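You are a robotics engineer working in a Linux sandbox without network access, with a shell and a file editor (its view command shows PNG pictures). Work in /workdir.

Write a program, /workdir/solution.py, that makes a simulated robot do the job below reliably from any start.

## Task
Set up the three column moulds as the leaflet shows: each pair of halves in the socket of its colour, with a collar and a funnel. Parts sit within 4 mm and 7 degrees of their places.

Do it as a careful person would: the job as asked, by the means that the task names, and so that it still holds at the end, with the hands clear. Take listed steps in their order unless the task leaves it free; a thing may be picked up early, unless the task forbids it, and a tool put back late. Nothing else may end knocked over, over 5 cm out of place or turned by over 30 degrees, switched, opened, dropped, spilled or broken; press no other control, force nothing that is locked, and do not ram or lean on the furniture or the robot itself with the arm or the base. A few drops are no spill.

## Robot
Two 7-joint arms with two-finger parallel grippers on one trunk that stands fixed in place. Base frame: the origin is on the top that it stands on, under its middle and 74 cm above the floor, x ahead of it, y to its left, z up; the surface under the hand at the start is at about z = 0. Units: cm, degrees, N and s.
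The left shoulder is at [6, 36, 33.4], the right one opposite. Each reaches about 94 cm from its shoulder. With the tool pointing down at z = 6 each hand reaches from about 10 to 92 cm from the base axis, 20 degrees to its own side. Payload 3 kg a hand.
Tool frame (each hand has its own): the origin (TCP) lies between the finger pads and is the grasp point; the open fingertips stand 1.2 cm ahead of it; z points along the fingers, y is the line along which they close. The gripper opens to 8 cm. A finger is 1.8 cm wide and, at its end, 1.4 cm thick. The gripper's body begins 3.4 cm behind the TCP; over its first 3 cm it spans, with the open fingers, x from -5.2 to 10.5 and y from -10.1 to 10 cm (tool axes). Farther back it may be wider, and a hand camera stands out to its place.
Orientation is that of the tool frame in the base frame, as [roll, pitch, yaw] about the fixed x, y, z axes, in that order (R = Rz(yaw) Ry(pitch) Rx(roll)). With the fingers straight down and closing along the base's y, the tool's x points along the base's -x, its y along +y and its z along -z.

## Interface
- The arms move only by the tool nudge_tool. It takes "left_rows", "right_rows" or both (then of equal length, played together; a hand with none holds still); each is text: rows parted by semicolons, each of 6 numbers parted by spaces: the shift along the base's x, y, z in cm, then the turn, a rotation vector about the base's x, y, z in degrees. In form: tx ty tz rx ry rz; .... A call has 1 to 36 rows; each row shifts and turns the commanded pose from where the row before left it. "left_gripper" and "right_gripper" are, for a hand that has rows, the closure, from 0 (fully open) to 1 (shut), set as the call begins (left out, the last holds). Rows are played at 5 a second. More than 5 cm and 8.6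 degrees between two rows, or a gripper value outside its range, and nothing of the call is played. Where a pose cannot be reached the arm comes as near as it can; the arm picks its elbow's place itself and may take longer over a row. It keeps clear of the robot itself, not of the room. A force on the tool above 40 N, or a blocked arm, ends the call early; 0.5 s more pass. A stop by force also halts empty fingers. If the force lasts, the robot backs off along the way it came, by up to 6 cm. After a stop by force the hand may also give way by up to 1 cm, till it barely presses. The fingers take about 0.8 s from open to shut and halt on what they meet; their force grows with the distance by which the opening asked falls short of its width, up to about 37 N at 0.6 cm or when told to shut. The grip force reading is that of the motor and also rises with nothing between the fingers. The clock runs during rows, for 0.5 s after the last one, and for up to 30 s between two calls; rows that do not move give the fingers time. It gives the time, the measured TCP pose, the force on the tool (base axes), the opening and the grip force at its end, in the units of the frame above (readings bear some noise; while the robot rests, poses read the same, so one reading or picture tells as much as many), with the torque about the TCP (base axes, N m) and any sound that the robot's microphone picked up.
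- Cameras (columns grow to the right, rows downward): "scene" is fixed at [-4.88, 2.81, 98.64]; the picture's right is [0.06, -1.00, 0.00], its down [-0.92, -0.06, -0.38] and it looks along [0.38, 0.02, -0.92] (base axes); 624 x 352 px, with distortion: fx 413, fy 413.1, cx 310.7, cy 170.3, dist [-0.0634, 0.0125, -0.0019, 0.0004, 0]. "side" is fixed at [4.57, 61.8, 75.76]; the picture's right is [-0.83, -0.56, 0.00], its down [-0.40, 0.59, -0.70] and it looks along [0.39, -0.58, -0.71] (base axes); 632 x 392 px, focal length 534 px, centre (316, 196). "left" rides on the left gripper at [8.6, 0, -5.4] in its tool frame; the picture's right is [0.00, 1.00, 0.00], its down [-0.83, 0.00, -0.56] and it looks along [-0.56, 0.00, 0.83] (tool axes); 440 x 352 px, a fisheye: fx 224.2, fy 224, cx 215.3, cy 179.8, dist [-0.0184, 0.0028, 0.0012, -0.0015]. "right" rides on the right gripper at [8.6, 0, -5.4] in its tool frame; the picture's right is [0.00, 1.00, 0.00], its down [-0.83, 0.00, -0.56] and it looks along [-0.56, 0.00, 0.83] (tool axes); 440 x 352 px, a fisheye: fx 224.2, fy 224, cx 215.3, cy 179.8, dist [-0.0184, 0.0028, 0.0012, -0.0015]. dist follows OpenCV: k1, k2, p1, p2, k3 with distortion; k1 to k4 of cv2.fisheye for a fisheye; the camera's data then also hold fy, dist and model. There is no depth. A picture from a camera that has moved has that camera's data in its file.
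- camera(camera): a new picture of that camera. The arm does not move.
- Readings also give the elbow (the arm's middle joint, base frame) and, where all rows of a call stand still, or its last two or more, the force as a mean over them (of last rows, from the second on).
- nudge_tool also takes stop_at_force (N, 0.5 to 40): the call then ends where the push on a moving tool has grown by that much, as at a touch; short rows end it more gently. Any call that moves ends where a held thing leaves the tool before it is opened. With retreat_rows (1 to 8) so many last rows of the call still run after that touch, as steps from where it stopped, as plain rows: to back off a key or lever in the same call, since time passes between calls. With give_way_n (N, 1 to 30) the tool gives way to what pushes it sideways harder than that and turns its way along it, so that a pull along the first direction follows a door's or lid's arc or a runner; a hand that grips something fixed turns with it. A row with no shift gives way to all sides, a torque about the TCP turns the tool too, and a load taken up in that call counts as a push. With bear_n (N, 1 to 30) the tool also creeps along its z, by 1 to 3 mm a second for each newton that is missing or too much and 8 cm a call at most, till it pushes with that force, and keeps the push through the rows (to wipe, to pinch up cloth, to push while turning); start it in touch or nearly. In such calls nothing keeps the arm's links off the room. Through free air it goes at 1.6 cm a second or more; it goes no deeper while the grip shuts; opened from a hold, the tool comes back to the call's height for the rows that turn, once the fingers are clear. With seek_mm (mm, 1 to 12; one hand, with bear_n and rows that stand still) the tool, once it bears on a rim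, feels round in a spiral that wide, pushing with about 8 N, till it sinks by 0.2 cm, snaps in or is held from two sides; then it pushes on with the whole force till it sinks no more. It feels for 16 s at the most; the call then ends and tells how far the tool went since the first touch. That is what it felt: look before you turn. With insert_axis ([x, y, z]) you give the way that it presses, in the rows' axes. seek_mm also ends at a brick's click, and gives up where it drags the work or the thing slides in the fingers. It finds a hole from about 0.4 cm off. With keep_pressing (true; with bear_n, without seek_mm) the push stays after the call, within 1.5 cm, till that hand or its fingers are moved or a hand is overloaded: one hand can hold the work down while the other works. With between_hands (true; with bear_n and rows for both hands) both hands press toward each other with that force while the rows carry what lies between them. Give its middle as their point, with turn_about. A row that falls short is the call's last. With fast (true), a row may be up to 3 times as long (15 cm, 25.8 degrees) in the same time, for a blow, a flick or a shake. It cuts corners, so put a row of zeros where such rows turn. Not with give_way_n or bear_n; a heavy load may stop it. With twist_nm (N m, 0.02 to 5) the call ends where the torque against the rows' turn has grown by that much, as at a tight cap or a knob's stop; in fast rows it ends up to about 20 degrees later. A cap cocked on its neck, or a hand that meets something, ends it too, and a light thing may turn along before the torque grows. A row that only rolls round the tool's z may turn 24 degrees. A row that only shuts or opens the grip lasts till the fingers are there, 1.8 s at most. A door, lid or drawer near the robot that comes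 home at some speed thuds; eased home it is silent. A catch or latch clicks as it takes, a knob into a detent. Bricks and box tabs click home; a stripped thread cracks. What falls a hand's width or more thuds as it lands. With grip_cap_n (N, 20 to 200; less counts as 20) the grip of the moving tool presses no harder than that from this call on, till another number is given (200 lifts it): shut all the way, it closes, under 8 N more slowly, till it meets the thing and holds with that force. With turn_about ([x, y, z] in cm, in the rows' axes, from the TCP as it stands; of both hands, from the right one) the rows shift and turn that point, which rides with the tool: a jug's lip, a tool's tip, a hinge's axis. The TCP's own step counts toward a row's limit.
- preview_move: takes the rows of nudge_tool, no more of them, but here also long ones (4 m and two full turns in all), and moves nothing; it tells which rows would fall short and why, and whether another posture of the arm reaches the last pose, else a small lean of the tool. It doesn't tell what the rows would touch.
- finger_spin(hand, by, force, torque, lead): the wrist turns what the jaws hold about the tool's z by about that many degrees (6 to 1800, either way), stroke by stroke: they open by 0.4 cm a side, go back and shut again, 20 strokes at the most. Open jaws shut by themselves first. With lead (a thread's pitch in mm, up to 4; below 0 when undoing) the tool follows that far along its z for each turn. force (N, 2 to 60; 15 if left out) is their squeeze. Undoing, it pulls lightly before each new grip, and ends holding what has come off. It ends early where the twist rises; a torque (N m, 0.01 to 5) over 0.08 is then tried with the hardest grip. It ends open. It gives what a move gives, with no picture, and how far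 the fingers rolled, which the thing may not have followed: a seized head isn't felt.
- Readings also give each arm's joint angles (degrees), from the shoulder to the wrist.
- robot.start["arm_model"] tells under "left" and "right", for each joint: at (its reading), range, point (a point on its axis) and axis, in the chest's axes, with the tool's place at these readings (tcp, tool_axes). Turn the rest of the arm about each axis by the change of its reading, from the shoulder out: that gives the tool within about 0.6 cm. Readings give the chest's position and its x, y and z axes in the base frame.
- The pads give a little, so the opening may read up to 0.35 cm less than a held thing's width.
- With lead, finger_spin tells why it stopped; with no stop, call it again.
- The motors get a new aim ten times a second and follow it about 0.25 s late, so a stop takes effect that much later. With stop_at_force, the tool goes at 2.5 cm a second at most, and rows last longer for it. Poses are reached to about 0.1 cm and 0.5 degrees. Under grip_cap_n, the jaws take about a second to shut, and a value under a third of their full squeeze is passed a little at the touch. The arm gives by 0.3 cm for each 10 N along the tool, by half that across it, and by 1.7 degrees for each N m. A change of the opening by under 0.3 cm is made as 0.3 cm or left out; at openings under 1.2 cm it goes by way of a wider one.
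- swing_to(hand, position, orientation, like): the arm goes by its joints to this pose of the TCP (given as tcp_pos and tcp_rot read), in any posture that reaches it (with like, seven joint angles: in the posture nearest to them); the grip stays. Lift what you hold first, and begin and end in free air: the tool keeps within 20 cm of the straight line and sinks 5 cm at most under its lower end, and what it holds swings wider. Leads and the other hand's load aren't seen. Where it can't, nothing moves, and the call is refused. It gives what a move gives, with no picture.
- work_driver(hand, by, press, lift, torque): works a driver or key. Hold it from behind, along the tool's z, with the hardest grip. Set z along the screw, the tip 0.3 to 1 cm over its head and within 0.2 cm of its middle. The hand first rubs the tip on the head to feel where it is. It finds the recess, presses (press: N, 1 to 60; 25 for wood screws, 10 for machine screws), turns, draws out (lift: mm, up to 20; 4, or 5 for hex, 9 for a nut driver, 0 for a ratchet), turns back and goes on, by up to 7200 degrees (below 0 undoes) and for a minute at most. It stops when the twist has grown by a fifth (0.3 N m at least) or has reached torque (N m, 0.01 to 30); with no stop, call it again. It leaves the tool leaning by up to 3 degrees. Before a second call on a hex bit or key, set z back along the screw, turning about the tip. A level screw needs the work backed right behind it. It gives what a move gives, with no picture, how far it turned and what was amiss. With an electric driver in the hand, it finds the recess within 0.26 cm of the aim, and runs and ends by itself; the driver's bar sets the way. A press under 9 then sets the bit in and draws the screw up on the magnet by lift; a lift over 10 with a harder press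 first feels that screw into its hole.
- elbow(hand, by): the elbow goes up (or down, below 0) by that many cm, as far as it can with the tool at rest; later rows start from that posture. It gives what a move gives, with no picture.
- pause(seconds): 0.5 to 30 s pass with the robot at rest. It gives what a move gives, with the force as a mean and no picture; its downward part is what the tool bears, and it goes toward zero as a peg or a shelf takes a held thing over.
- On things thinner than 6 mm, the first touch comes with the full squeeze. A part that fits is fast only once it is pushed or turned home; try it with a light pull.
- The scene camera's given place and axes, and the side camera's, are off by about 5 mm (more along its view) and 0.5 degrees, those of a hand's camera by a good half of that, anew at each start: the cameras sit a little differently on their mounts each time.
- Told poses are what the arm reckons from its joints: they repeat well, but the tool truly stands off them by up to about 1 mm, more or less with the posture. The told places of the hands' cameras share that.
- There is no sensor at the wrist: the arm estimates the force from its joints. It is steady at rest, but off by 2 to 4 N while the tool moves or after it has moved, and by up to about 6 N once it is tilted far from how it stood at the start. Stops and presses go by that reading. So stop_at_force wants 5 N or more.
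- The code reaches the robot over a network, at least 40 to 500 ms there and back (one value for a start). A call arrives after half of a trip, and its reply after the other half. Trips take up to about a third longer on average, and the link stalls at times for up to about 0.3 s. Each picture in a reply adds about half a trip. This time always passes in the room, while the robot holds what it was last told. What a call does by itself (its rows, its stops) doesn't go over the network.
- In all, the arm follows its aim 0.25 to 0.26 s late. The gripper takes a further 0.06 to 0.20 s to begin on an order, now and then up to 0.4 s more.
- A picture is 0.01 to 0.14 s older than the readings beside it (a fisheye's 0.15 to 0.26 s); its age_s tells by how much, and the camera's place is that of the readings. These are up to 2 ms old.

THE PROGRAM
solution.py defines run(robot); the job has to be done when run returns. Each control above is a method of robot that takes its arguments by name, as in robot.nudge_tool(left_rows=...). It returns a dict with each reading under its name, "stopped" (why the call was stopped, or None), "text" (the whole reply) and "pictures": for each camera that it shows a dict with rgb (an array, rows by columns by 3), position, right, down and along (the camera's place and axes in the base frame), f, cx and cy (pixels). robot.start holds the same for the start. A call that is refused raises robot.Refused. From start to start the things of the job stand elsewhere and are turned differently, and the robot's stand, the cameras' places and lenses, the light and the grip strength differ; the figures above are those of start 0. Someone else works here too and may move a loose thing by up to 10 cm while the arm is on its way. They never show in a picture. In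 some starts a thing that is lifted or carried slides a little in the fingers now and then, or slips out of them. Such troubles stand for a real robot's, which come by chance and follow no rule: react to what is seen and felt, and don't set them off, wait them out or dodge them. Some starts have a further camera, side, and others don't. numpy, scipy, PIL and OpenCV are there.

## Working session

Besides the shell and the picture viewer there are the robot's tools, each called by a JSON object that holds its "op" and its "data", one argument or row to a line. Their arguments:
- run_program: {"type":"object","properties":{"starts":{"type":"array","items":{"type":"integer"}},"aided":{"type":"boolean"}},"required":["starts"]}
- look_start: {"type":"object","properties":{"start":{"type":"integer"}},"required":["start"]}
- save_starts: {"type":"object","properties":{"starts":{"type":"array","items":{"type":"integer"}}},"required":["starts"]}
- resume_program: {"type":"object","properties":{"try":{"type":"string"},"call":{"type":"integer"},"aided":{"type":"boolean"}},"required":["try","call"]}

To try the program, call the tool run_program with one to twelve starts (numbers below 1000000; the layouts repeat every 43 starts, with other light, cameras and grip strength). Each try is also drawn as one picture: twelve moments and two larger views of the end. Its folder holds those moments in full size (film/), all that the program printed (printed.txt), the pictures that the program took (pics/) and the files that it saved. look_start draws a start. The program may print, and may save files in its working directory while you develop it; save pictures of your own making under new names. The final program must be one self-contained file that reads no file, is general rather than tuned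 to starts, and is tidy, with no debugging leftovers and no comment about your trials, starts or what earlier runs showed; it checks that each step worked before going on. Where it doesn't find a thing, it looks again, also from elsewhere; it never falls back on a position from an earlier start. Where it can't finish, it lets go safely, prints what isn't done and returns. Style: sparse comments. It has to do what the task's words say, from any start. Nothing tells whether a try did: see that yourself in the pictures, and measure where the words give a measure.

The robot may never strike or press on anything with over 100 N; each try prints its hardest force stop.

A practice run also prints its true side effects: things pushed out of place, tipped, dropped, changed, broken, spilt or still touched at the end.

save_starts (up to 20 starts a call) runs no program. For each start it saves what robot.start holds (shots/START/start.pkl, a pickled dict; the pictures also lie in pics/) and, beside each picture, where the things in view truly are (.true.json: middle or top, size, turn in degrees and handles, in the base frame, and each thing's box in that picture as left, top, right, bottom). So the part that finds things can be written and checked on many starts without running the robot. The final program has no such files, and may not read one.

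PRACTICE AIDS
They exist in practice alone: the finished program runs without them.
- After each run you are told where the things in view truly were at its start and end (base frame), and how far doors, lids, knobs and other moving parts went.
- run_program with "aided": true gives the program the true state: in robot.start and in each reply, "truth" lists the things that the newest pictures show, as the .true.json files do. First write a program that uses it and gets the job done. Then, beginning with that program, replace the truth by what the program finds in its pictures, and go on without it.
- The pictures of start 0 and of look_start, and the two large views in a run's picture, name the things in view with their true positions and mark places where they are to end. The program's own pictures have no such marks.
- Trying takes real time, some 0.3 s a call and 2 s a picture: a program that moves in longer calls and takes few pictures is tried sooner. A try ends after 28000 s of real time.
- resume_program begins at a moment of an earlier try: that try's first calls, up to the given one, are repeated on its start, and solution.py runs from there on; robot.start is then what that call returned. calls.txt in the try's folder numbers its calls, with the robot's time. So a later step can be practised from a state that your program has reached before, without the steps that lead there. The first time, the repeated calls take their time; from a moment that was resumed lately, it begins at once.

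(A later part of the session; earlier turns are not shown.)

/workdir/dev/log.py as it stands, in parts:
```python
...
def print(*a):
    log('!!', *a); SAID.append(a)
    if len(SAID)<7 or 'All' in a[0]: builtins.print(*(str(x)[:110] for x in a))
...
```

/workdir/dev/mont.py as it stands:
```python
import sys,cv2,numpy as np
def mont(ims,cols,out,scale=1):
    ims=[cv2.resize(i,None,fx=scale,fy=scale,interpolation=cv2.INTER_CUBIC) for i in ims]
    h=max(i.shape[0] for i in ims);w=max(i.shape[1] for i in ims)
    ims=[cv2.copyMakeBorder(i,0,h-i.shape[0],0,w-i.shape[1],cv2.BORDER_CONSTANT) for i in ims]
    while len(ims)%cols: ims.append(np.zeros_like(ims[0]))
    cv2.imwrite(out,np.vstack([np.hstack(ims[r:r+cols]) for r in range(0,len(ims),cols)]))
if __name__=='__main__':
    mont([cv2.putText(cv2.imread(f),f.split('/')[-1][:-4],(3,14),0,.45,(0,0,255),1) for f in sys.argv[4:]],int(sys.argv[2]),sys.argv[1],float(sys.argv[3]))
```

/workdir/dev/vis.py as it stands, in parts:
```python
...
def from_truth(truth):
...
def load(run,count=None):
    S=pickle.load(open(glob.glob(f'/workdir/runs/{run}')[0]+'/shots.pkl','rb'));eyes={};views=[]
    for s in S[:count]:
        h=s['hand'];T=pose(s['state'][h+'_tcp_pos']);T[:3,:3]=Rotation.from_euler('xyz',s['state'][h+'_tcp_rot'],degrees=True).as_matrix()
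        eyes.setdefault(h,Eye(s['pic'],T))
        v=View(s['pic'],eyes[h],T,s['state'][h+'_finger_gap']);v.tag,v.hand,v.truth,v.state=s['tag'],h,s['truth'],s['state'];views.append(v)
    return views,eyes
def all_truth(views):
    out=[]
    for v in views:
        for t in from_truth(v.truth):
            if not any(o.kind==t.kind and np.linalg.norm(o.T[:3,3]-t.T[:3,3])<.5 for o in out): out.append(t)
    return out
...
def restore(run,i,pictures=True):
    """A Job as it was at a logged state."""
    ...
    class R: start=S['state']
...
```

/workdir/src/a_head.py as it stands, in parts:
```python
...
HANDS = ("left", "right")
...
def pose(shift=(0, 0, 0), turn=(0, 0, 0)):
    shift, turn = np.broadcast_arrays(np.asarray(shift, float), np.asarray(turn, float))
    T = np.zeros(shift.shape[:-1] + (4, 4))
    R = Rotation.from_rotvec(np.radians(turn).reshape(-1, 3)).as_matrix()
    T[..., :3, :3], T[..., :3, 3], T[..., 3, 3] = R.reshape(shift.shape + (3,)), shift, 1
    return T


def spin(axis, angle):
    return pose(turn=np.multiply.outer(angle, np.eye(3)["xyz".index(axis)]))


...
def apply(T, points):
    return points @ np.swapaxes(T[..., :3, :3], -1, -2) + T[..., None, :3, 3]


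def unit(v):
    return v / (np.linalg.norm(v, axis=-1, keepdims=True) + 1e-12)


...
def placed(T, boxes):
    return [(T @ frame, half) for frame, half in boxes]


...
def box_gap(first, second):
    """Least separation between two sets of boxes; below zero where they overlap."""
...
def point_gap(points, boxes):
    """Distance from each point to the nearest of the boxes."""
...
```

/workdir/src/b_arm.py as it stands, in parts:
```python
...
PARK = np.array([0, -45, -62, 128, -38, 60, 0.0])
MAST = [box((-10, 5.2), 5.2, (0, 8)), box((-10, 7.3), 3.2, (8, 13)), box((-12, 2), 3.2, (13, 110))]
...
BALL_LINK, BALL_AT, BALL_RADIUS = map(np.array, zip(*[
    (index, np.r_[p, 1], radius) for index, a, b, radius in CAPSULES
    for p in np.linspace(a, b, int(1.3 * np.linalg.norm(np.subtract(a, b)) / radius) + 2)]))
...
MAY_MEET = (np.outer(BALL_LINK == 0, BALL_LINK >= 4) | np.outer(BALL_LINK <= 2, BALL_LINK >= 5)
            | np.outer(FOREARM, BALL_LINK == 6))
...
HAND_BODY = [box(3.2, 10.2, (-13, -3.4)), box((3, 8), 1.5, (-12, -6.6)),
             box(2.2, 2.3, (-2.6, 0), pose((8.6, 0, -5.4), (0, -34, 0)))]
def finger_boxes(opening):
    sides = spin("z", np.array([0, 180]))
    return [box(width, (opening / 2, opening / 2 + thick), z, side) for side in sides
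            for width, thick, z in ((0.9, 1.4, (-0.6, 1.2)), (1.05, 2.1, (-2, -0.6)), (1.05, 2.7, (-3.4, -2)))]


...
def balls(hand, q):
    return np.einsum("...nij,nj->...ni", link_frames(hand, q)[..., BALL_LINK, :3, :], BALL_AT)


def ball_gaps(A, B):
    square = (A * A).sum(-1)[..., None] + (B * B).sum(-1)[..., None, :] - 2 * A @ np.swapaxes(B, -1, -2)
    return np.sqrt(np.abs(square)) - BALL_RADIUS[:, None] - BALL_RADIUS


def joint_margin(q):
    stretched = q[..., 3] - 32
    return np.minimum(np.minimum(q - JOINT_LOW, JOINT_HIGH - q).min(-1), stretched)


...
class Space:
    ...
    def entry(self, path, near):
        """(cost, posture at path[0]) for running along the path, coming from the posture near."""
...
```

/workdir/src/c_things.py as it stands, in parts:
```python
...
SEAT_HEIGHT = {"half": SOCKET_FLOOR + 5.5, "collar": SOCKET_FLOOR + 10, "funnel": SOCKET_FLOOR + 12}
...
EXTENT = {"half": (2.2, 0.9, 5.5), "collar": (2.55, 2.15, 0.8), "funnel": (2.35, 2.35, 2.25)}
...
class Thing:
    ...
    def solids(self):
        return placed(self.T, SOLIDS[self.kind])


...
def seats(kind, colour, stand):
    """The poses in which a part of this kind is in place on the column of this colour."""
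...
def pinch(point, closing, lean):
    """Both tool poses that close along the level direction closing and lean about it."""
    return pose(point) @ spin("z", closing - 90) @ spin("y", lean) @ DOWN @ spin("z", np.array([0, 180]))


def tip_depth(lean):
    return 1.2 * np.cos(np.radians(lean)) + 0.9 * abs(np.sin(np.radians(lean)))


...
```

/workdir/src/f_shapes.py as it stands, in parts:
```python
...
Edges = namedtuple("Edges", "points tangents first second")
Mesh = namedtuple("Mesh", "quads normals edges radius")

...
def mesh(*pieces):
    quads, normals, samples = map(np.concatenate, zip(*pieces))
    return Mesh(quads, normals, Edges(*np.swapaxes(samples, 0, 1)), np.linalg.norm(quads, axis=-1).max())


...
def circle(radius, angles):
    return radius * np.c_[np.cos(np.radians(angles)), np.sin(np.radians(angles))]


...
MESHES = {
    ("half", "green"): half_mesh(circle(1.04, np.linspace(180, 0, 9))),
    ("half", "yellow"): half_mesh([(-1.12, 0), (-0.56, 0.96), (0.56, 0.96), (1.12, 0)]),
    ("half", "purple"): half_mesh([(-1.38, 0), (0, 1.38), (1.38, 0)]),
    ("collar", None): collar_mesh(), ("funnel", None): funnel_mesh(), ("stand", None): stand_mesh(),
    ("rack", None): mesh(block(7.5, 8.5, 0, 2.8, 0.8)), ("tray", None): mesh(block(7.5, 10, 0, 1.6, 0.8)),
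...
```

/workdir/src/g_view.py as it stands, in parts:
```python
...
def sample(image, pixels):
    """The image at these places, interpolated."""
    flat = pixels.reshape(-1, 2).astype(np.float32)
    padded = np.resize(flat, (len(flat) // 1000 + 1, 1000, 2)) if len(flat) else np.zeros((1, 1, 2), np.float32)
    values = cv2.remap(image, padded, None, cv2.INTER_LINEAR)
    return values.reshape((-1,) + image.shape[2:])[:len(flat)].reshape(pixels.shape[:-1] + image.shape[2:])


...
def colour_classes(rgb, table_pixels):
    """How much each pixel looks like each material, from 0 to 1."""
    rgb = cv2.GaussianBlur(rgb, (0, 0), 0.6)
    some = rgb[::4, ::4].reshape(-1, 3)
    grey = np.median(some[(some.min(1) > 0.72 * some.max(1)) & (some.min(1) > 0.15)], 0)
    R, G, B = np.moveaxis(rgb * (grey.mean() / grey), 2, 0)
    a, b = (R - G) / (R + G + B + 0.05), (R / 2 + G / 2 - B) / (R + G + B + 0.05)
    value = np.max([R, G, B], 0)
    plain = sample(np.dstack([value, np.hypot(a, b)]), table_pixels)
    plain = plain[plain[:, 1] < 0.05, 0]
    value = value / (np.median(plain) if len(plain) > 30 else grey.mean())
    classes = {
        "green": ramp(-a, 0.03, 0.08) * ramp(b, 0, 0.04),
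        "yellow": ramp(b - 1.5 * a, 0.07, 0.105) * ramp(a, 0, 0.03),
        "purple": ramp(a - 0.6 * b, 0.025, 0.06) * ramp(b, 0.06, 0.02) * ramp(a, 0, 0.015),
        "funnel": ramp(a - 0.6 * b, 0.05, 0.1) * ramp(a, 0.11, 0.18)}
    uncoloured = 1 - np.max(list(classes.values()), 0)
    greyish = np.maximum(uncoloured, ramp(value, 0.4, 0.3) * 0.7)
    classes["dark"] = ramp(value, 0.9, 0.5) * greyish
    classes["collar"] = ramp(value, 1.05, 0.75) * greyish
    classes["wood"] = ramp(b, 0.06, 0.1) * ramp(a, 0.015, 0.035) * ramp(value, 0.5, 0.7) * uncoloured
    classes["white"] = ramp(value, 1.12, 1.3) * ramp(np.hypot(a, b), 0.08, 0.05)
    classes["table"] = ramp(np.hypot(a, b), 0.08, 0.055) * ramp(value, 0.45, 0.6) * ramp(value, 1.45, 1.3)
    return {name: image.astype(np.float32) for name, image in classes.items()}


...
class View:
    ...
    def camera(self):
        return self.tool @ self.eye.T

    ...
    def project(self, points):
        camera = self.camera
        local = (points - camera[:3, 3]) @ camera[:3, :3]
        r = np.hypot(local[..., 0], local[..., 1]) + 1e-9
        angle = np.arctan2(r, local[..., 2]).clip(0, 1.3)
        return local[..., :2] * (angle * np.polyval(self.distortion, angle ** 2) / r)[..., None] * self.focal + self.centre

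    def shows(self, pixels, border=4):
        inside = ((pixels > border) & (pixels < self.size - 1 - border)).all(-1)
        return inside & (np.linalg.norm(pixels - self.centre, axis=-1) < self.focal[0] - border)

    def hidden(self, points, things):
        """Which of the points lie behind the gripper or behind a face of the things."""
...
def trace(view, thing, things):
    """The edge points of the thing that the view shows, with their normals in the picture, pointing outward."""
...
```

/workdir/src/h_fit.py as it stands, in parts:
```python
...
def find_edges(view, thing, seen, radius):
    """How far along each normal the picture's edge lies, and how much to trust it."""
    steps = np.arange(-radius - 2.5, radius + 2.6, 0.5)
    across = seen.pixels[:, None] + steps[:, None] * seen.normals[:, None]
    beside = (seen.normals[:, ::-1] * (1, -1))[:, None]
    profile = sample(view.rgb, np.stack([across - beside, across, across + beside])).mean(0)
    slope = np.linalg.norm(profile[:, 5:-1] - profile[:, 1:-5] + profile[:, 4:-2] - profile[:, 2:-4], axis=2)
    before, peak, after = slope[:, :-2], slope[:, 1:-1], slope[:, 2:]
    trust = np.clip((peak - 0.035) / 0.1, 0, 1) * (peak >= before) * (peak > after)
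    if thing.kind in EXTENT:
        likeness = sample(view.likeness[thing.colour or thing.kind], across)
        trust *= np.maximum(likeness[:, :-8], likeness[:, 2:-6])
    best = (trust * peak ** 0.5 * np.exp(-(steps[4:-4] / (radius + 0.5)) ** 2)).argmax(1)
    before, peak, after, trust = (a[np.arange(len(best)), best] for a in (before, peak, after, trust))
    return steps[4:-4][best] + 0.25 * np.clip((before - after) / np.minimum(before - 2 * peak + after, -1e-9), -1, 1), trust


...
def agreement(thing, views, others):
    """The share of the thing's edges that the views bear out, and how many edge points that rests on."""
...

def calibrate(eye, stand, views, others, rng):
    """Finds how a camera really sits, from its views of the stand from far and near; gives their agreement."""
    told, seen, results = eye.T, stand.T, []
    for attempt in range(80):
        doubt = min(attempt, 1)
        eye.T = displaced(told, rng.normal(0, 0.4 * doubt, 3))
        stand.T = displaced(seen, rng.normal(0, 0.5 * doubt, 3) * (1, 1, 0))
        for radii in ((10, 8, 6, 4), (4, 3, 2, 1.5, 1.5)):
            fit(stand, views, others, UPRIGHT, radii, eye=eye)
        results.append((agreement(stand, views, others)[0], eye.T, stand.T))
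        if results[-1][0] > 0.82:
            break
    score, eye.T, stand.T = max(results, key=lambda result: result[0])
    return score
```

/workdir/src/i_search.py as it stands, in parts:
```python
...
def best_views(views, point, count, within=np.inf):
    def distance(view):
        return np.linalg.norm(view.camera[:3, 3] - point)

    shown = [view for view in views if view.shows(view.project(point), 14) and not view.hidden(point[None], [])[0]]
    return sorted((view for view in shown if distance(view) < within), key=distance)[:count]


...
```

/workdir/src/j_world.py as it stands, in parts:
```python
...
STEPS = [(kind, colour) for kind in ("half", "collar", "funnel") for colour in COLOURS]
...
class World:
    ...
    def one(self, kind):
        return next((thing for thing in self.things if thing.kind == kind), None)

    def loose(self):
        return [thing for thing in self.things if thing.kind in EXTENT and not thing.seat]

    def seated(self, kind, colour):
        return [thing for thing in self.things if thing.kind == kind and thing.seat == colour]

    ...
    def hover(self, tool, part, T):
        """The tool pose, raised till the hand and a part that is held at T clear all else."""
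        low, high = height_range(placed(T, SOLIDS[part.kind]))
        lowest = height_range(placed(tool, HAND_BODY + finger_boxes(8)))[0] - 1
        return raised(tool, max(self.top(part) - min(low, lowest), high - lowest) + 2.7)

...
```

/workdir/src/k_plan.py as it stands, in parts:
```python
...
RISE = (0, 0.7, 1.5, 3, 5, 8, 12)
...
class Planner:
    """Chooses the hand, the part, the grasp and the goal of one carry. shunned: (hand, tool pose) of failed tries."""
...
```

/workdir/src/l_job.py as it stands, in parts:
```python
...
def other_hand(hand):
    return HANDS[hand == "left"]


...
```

View /workdir/tmp/a.png

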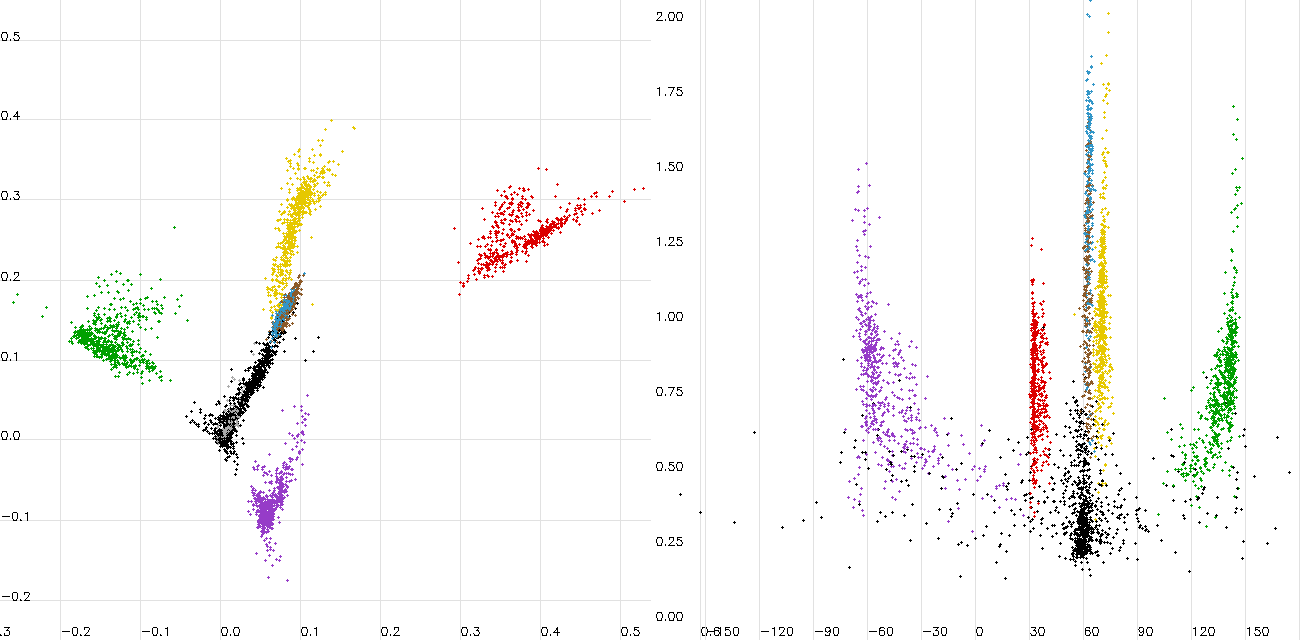

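```bash
cd /workdir && cat >> dev/vis.py <<'EOF'

def judge_pic(view,thing,others,half=70,scale=3):
    im=cv2.resize((view.rgb[:,:,::-1]**.8*255).astype(np.uint8),None,fx=scale,fy=scale,interpolation=cv2.INTER_CUBIC)
    lk=cv2.resize((view.likeness.get(thing.colour or thing.kind,view.likeness['white'])*255).astype(np.uint8),None,fx=scale,fy=scale)[...,None].repeat(3,2)
    tr=trace(view,thing,others); miss,trust=find_edges(view,thing,tr,1.5)
    for u,g in zip(tr.pixels,trust*np.exp(-(miss/1.1)**2)): cv2.circle(im,tuple(np.round((u+.5)*scale-.5).astype(int)),1,(0,int(255*g),int(255*(1-g))) if g<.5 else (255,255,0),-1)
    u=view.project(thing.T[:3,3]); x,y=np.clip(u-half,0,view.size-2*half).astype(int)*scale; s=np.s_[y:y+2*half*scale,x:x+2*half*scale]
    return cv2.putText(im[s].copy(),str(np.round(agreement(thing,[view],others),2)),(3,14),0,.5,(255,255,255),1),lk[s]
EOF
grep -n -E "^state|shot 11[0-4]" runs/014_start12/log.txt | sed -n 22,34p | cut -c1-90
cat > tmp/j1.py <<'EOF'
import sys; sys.path.insert(0,'dev')
from vis import *
SS=pickle.load(open('runs/014_start12/states.pkl','rb')); i=[k for k,s in enumerate(SS) if s['name']=='recover'][1]
job,views,S=restore('014_start12',i); w=job.world; print(S['shot'])
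y=[t for t in w.things if t.colour=='yellow'][0]; c=w.seated('collar','purple')[0]
A=[judge_pic(views[79],y,[t for t in w.things if not(t.kind=='collar' and t.seat=='yellow')],55),judge_pic(views[111],c,w.things,55),judge_pic(views[112],c,w.things,55),judge_pic(views[113],c,w.things,55)]
mont([a[0] for a in A]+[a[1] for a in A],4,'tmp/a.png',1)
EOF
python tmp/j1.py
```

```text
432:state 21
460:state 22
471:state 23
487:  shot 110 look_at_load<g t664.9 left [28.15, -1.73, 16.85] gap 4.51
492:state 24
493:  shot 111 scan<survey t669.3 left [31.12, -1.73, 30.66] gap 4.51
494:  shot 112 scan<survey t674.1 left [26.61, 0.86, 30.65] gap 4.51
495:  shot 113 scan<survey t681.4 left [26.63, -4.34, 30.66] gap 4.51
519:  shot 114 scan<survey t689.6 left [34.84, -5.21, 30.43] gap 4.51
547:state 25
556:state 26
561:state 27
670:state 28
111
```

View /workdir/tmp/a.png

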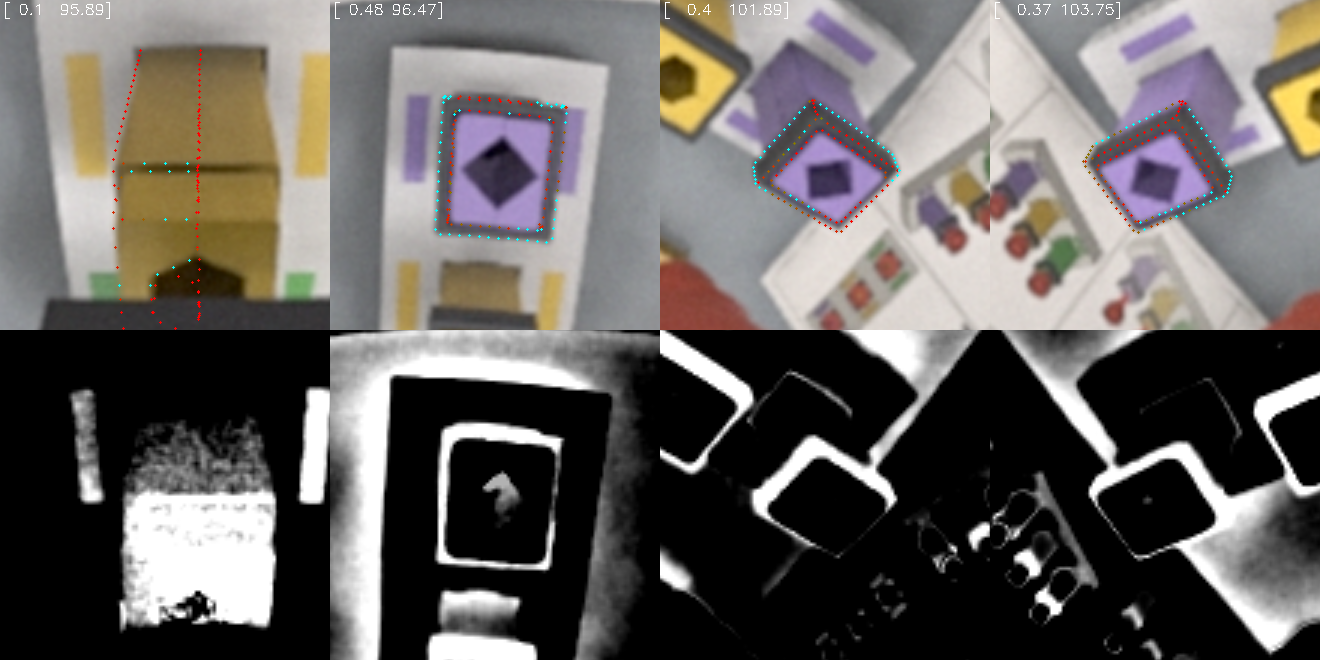

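```bash
cd /workdir && cat > tmp/col3.py <<'EOF'
import pickle,numpy as np
from scipy.optimize import minimize
D=pickle.load(open('tmp/cols2.pkl','rb'))
def F(names):
    x=np.vstack([np.c_[d[3],np.full(len(d[3]),d[4])] for d in D if d[2] in names]); R,G,B,t=x.T
    return (R-G)/(R+G+B+.05),(R/2+G/2-B)/(R+G+B+.05),x[:,:3].max(1)/t
ramp=lambda v,l,h:np.clip((v-l)/(h-l),0,1)
Y,W=F(['yellow']),F(['rack','tray'])
for k in (1,1.25,1.5,1.75,2,2.25):
    y,w=Y[1]-k*Y[0],W[1]-k*W[0]; print(k,'yellow',np.percentile(y,[3,10,25,50]).round(3),'wood',np.percentile(w,[50,90,97,99]).round(3), 'yellow lost at wood 97%',(y<np.percentile(w,97)).mean().round(3))
for n in ['green','purple','funnel','collar','yellow','stand']:
    a,b,v=F([n])
    c={'green':ramp(-a,.03,.08)*ramp(b,0,.04),'yellow':ramp(b-1.5*a,.07,.105)*ramp(a,0,.03),'purple':ramp(a-.6*b,.025,.06)*ramp(b,.06,.02)*ramp(a,0,.015),'funnel':ramp(a-.6*b,.05,.1)*ramp(a,.11,.18)}
    print(n,{k:round(x.mean(),2) for k,x in c.items()},'value',np.percentile(v,[5,25,50,75,95]).round(2))
EOF
python tmp/col3.py
```

```text
1 yellow [0.094 0.121 0.155 0.186] wood [0.079 0.098 0.115 0.136] yellow lost at wood 97% 0.078
1.25 yellow [0.077 0.102 0.133 0.16 ] wood [0.059 0.075 0.086 0.105] yellow lost at wood 97% 0.048
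1.5 yellow [0.059 0.083 0.11  0.134] wood [0.038 0.053 0.061 0.077] yellow lost at wood 97% 0.035
1.75 yellow [0.04  0.062 0.087 0.109] wood [0.017 0.032 0.04  0.055] yellow lost at wood 97% 0.029
2 yellow [0.02  0.041 0.063 0.084] wood [-0.003  0.012  0.02   0.032] yellow lost at wood 97% 0.031
2.25 yellow [-0.002  0.018  0.039  0.059] wood [-0.024 -0.007  0.002  0.014] yellow lost at wood 97% 0.041
green {'green': np.float32(0.95), 'yellow': np.float32(0.0), 'purple': np.float32(0.0), 'funnel': np.float32(0.0)} value [0.4  0.62 0.78 0.93 1.35]
purple {'green': np.float32(0.0), 'yellow': np.float32(0.0), 'purple': np.float32(0.96), 'funnel': np.float32(0.01)} value [0.36 0.61 0.8  0.95 1.41]
funnel {'green': np.float32(0.0), 'yellow': np.float32(0.0), 'purple': np.float32(0.0), 'funnel': np.float32(0.98)} value [0.44 0.63 0.81 0.98 1.24]
collar {'green': np.float32(0.01), 'yellow': np.float32(0.01), 'purple': np.float32(0.01), 'funnel': np.float32(0.0)} value [0.17 0.26 0.35 0.52 0.78]
yellow {'green': np.float32(0.0), 'yellow': np.float32(0.87), 'purple': np.float32(0.0), 'funnel': np.float32(0.0)} value [0.51 0.81 1.02 1.19 1.72]
stand {'green': np.float32(0.02), 'yellow': np.float32(0.06), 'purple': np.float32(0.03), 'funnel': np.float32(0.0)} value [0.55 0.85 1.38 1.67 1.83]
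```

```bash
cd /workdir && grep -A8 "MOVE FAILED" runs/014_start26/log.txt | grep -E "MOVE|angles" | tail -2 | cut -c1-250; grep -B6 -m1 "fell short" runs/014_start26/log.txt | tail -3 | cut -c1-200;  grep -n -B22 -m1 "fell short" runs/014_start26/log.txt | grep -E "PICK|GOAL|HOP|shot" | cut -c1-200; cat > tmp/d1.py <<'EOF'
import sys,re; sys.path.insert(0,'dev')
from vis import *
for run in ('014_start12','014_start26'):
  S=pickle.load(open(f'runs/{run}/states.pkl','rb'))
  for s in S:
    if s['name']=='recover':
        h=s['hand']; q=np.array([s['state'][h+'_joint angles']]); o=np.array(s['state'][other_hand(h)+'_joint angles'])
        B=balls(h,q); g=ball_gaps(B,balls(other_hand(h),o))[0]; i,j=np.unravel_index(g.argmin(),g.shape)
        print(run,h,s['state'][h+'_tcp_pos'],'other',g.min().round(1),BALL_LINK[i],BALL_AT[i],BALL_LINK[j],BALL_AT[j],'own',ball_gaps(B,B)[:,MAY_MEET].min().round(1),'mast',(point_gap(B,MAST)-BALL_RADIUS).min().round(1),'margin',joint_margin(q).round())
EOF
python tmp/d1.py | cut -c1-200 | sed -n '4,7p;16,20p'; ls dev/*.py | xargs grep -l preview_move
```

```text
  MOVE FAILED [33.01, -38.66, 14.25] F[-1.5, -0.7, 0.0] gap 5.73 margin 6  (array([-0.04, -0.02, -6.65]), array([-0.07,  0.03, -0.06])) [   5.4   -7.1  -44.   168.  -118.5  -18.1   45.8] time_s: 934.2
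left_joint angles: [-0.3, -44.2, -61.8, 127.9, -37.2, 59.6, -0.2]
left_elbow: [-13.29, 43.2, 58.8]
rig
!! Setback: the right hand did not get there: it fell short
597-  shot 132 put_down<work t908.9 left [33.19, -38.05, 7.32] gap 5.39
598-  shot 133 put_down<work t912.2 left [33.16, -38.06, 20.86] gap 5.39
601-PICK ('funnel', 'purple') right funnel [ 34.2  -37.98   1.76] yaw -142.4 tilt 61.6 s0.78  w 4.65 at [0.  0.  1.7] lean 40.0 22.0 0.8s
602-  HOP OFF [  -7.7  -17.   -19.1  158.4 -152.8  -28.2   95.5] [   6.64  -18.49  -29.79  157.19 -161.89  -26.96  106.96]
604-  shot 134 pick_up<work t931.0 right [32.9, -38.87, 20.86] gap 5.73
014_start12 left [18.88, -35.95, 16.73] other 1.1 4 [0. 8. 0. 1.] 0 [0.  7.5 0.  1. ] own 18.4 mast 14.1 margin [46.]
014_start12 left [18.88, -35.99, 16.49] other 1.2 4 [0. 8. 0. 1.] 0 [0.  7.5 0.  1. ] own 18.5 mast 15.1 margin [45.]
014_start12 left [18.9, -36.0, 16.43] other 1.1 4 [0. 8. 0. 1.] 0 [0.  7.5 0.  1. ] own 18.5 mast 15.2 margin [45.]
014_start12 left [18.87, -35.96, 16.41] other 1.5 4 [0. 8. 0. 1.] 0 [0.  7.5 0.  1. ] own 18.5 mast 15.6 margin [43.]
014_start26 right [26.73, 28.89, 25.43] other 9.2 4 [0. 8. 0. 1.] 0 [0.  7.5 0.  1. ] own 17.1 mast 15.1 margin [58.]
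014_start26 left [26.75, 8.43, 22.17] other 30.2 4 [0. 8. 0. 1.] 0 [0.  7.5 0.  1. ] own 15.5 mast 9.8 margin [11.]
014_start26 right [33.01, -38.66, 14.25] other 45.4 0 [0.  7.5 0.  1. ] 0 [0.  7.5 0.  1. ] own 0.6 mast 19.7 margin [6.]
dev/e1.py
dev/e2.py
```

```bash
cd /workdir && cat > tmp/p3.py <<'EOF'
import sys; sys.path.insert(0,'dev')
from vis import *
SS=pickle.load(open('runs/014_start12/states.pkl','rb')); i=[k for k,s in enumerate(SS) if s['name']=='choose_pick'][-1]
job,views,S=restore('014_start12',i,False); w=job.world
f=w.loose()[0]; print(f.T[:3,3],f.T[:3,2],'tray gap',point_gap(apply(f.T,MESHES['funnel',None].quads),w.one('tray').solids()).min())
P=Planner(w,job.body,[]); T=f.T
heading=np.degrees(np.arctan2(T[1,2],T[0,2]))
for turn in (-56,-40,-32,-24,-16,-8,0,8,16,24,32,40,56):
    closing=spin('z',heading+turn)[:3,0]@T[:3,:3]; out=unit(closing*(1,1,0))
    rim,other=2.35*out+(0,0,2.25),-0.68*out-(0,0,2.25) if abs(turn)<45 else -1.85*out-(0,0,.2)
    width=(rim-other)@closing; middle=apply(T,(rim+other)[None]/2)[0]; row=[]
    for lean in (-40,-30,-20,-10,0,10,20,30,40):
        best=''
        for tool in pinch((*middle[:2],max(middle[2],tip_depth(lean)+.22)),heading+turn,lean):
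            lifts=pose(np.outer(RISE,(0,0,1)))@tool
            fg=box_gap([b for L in lifts for b in placed(L,finger_boxes(width+.5))],w.solids(f)[1:])
            own=box_gap(placed(tool,HAND_BODY),f.solids())
            for h in HANDS:
                c,q=P.spaces[h].entry([w.hover(tool,f,T),tool],PARK)
                if np.isfinite(c): best+=f'{h[0]}{c:.0f}'
        row.append(f'{lean}:f{fg:.1f} o{own:.1f} {best}' if best else '')
    print(turn,' | '.join(r for r in row if r))
EOF
python tmp/p3.py
```

```text
[ 18.85 -34.99   1.8 ] [-0.2  -0.85  0.49] tray gap 1.6322443126535404
-56 
-40 
-32 
-24 
-16 -30:f-0.3 o-0.1 l16 | -20:f-0.3 o-0.2 l15
-8 -30:f-0.3 o0.1 l7 | -20:f-0.2 o-0.1 l12
0 -40:f-0.1 o0.2 l8 | -30:f-0.1 o0.2 l5 | -20:f-0.1 o-0.0 l9
8 -40:f-0.1 o0.4 l3 | -30:f-0.1 o0.3 l4 | -20:f-0.1 o0.1 l7
16 -40:f-0.2 o0.7 l3 | -30:f-0.2 o0.5 l3 | -20:f-0.1 o0.2 l6 | -10:f-0.1 o-0.1 l15
24 -40:f-0.2 o0.9 l3 | -30:f-0.2 o0.6 l3 | -20:f-0.2 o0.3 l6 | -10:f-0.1 o-0.0 l14
32 -40:f-0.1 o1.0 l3 | -30:f-0.1 o0.7 l4 | -20:f-0.1 o0.3 l5 | -10:f-0.1 o0.0 l13
40 -40:f-0.1 o1.1 l4 | -30:f0.1 o0.7 l5 | -20:f0.1 o0.4 l6 | -10:f0.2 o0.0 l13
56 -40:f1.0 o0.8 l9 | -30:f1.1 o0.8 l10 | -20:f1.1 o0.6 l13
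```

```bash
cd /workdir && python - <<'EOF'
def sub(p,*pairs):
    s=open(p).read()
    for a,b in pairs:
        assert s.count(a)==1,(p,a,s.count(a)); s=s.replace(a,b)
    open(p,'w').write(s)
open('dev/ed.py','w').write('''def sub(p,*pairs):
    p='/workdir/'+p; s=open(p).read()
    for a,b in pairs:
        assert s.count(a)==1,(p,a,s.count(a)); s=s.replace(a,b)
    open(p,'w').write(s)
def between(p,a,b,new):
    p='/workdir/'+p; s=open(p).read(); i=s.index(a); j=s.index(b,i) if b else len(s)
    open(p,'w').write(s[:i]+new+s[j:])
''')
sub('src/f_shapes.py',
('Mesh = namedtuple("Mesh", "quads normals edges radius")','Mesh = namedtuple("Mesh", "quads edges skin skin_normals radius")'),
('''    return Mesh(quads, normals, Edges(*np.swapaxes(samples, 0, 1)), np.linalg.norm(quads, axis=-1).max())
''','''    area = np.cumsum(np.linalg.norm(np.cross(quads[:, 2] - quads[:, 0], quads[:, 3] - quads[:, 1]), axis=1))
    faces = np.searchsorted(area, np.linspace(0, area[-1], 402)[1:-1])
    u, v = np.random.default_rng(0).uniform(0.15, 0.85, (2, len(faces), 1))
    a, b, c, d = np.swapaxes(quads[faces], 0, 1)
    skin = (a + u * (b - a)) * (1 - v) + (d + u * (c - d)) * v
    return Mesh(quads, Edges(*np.swapaxes(samples, 0, 1)), skin, normals[faces], np.linalg.norm(quads, axis=-1).max())
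'''),
('''    quads, normals, samples = map(np.concatenate, zip(*pieces))
''','''    """Joins the pieces, and spreads points evenly over their skin."""
    quads, normals, samples = map(np.concatenate, zip(*pieces))
'''))
sub('src/g_view.py',
('ramp(b - 1.5 * a, 0.07, 0.105) * ramp(a, 0, 0.03)','ramp(b - 1.85 * a, 0.027, 0.06) * ramp(a, 0, 0.03) * ramp(b, 0.09, 0.13)'))
sub('src/h_fit.py',
('trust *= np.maximum(likeness[:, :-8], likeness[:, 2:-6])','trust *= np.maximum(likeness[:, :-8], likeness[:, 2:-6]).clip(0.7 * bool(thing.seat))'),
('''def calibrate(''','''def presence(part, views, others):
    """The share of the part's skin that shows in its colour; a half where the views show none of it."""
    shape, hits, total = MESHES[part.kind, part.colour], 2, 4
    points, normals = apply(part.T, shape.skin), shape.skin_normals @ part.T[:3, :3].T
    for view in views:
        shown = points[((unit(view.camera[:3, 3] - points) * normals).sum(1) > 0.25) & view.shows(view.project(points))]
        shown = shown[~view.hidden(shown, [part] + [t for t in others if t is not part])]
        hits, total = hits + sample(view.likeness[part.colour or part.kind], view.project(shown)).sum(), total + len(shown)
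    return hits / total


def calibrate('''))
EOF
cat > tmp/pr.py <<'EOF'
import sys; sys.path.insert(0,'dev')
from vis import *
rng=np.random.default_rng(0); R={}
for run in sys.argv[1:]:
    views,eyes=load(run,140)
    st=[t for t in all_truth(views[:16]) if t.kind=='stand'][0]; T0=st.T
    for h in eyes:
        vs=[v for v in views[:16] if v.hand==h]
        if len(vs)>5: st.T=T0; calibrate(eyes[h],st,vs[-2:]+best_views(vs[:-2],T0[:3,3],4),[],rng)
    fix=[t for t in all_truth(views[:16]) if t.kind in('rack','tray','stand')]; first=[t for t in all_truth(views[:16]) if t.kind in EXTENT and t.tilt<2]
    for k,v in enumerate(views):
        th=[t for t in from_truth(v.truth) if t.kind in EXTENT]
        if any(t.tilt>2 and t.T[2,3]>9 for t in th): continue
        for t in th:
            if t.tilt>2 or np.linalg.norm(t.T[:3,3]-v.camera[:3,3])>38 or not v.shows(v.project(t.T[:3,3])): continue
            seated=abs(t.T[2,3]-SEAT_HEIGHT[t.kind])<.12
            R.setdefault((t.colour or t.kind,'seated' if seated else 'loose'),[]).append((presence(t,[v],th+fix),run,k))
        ghosts=[(t,'gone') for t in first]+[(Thing(kd,c if kd=='half' else None,seats(kd,c,st)[0]),'empty seat') for kd,c in STEPS]
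        for t,tag in ghosts:
            if np.linalg.norm(t.T[:3,3]-v.camera[:3,3])<38 and v.shows(v.project(t.T[:3,3])) and not any(o.kind==t.kind and np.linalg.norm(o.T[:2,3]-t.T[:2,3])<4 for o in th):
                R.setdefault((t.colour or t.kind,tag),[]).append((presence(t,[v],th+fix),run,k))
    del views
for k in sorted(R):
    x=np.array([r[0] for r in R[k] if r[0]!=.5]); print(k,len(x),np.percentile(x,[0,1,5,25,50,75,95,99,100]).round(2))
EOF
time python tmp/pr.py 014_start15 014_start32 014_start5 014_start12 014_start26 013_start0 2>&1 | tail -22
```

```text
('collar', 'empty seat') 1016 [0.01 0.02 0.03 0.06 0.13 0.28 0.58 0.72 0.95]
('collar', 'gone') 321 [0.01 0.01 0.01 0.01 0.02 0.04 0.15 0.31 0.46]
('collar', 'loose') 465 [0.42 0.86 0.89 0.94 0.96 0.97 0.98 0.99 0.99]
('collar', 'seated') 376 [0.25 0.38 0.62 0.79 0.87 0.91 0.95 0.96 0.97]
('funnel', 'empty seat') 1248 [0.01 0.01 0.02 0.02 0.02 0.03 0.09 0.2  0.4 ]
('funnel', 'gone') 53 [0.01 0.02 0.02 0.02 0.02 0.02 0.03 0.05 0.05]
('funnel', 'loose') 416 [0.6  0.82 0.92 0.95 0.96 0.97 0.98 0.99 0.99]
('funnel', 'seated') 91 [0.82 0.87 0.9  0.95 0.96 0.97 0.98 0.98 0.98]
('green', 'empty seat') 91 [0.05 0.05 0.06 0.12 0.13 0.19 0.31 0.35 0.4 ]
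('green', 'gone') 372 [0.01 0.01 0.01 0.02 0.03 0.07 0.17 0.33 0.4 ]
('green', 'loose') 202 [0.44 0.47 0.51 0.81 0.9  0.96 0.99 0.99 0.99]
('green', 'seated') 646 [0.2  0.34 0.63 0.87 0.93 0.96 0.98 0.99 0.99]
('purple', 'empty seat') 239 [0.03 0.03 0.05 0.09 0.12 0.21 0.33 0.45 0.48]
('purple', 'gone') 139 [0.01 0.01 0.01 0.02 0.03 0.05 0.13 0.34 0.39]
('purple', 'loose') 396 [0.15 0.51 0.66 0.87 0.94 0.97 0.98 0.99 0.99]
('purple', 'seated') 378 [0.4  0.62 0.81 0.89 0.94 0.96 0.98 0.98 0.99]
('yellow', 'empty seat') 173 [0.03 0.03 0.04 0.09 0.13 0.18 0.35 0.41 0.46]
('yellow', 'gone') 254 [0.01 0.01 0.01 0.02 0.03 0.06 0.17 0.4  0.67]
('yellow', 'loose') 295 [0.25 0.34 0.82 0.9  0.95 0.97 0.98 0.99 0.99]
('yellow', 'seated') 599 [0.07 0.33 0.45 0.79 0.88 0.93 0.96 0.98 0.99]
real	0m20.698s
user	0m19.444s
sys	0m1.362s
```

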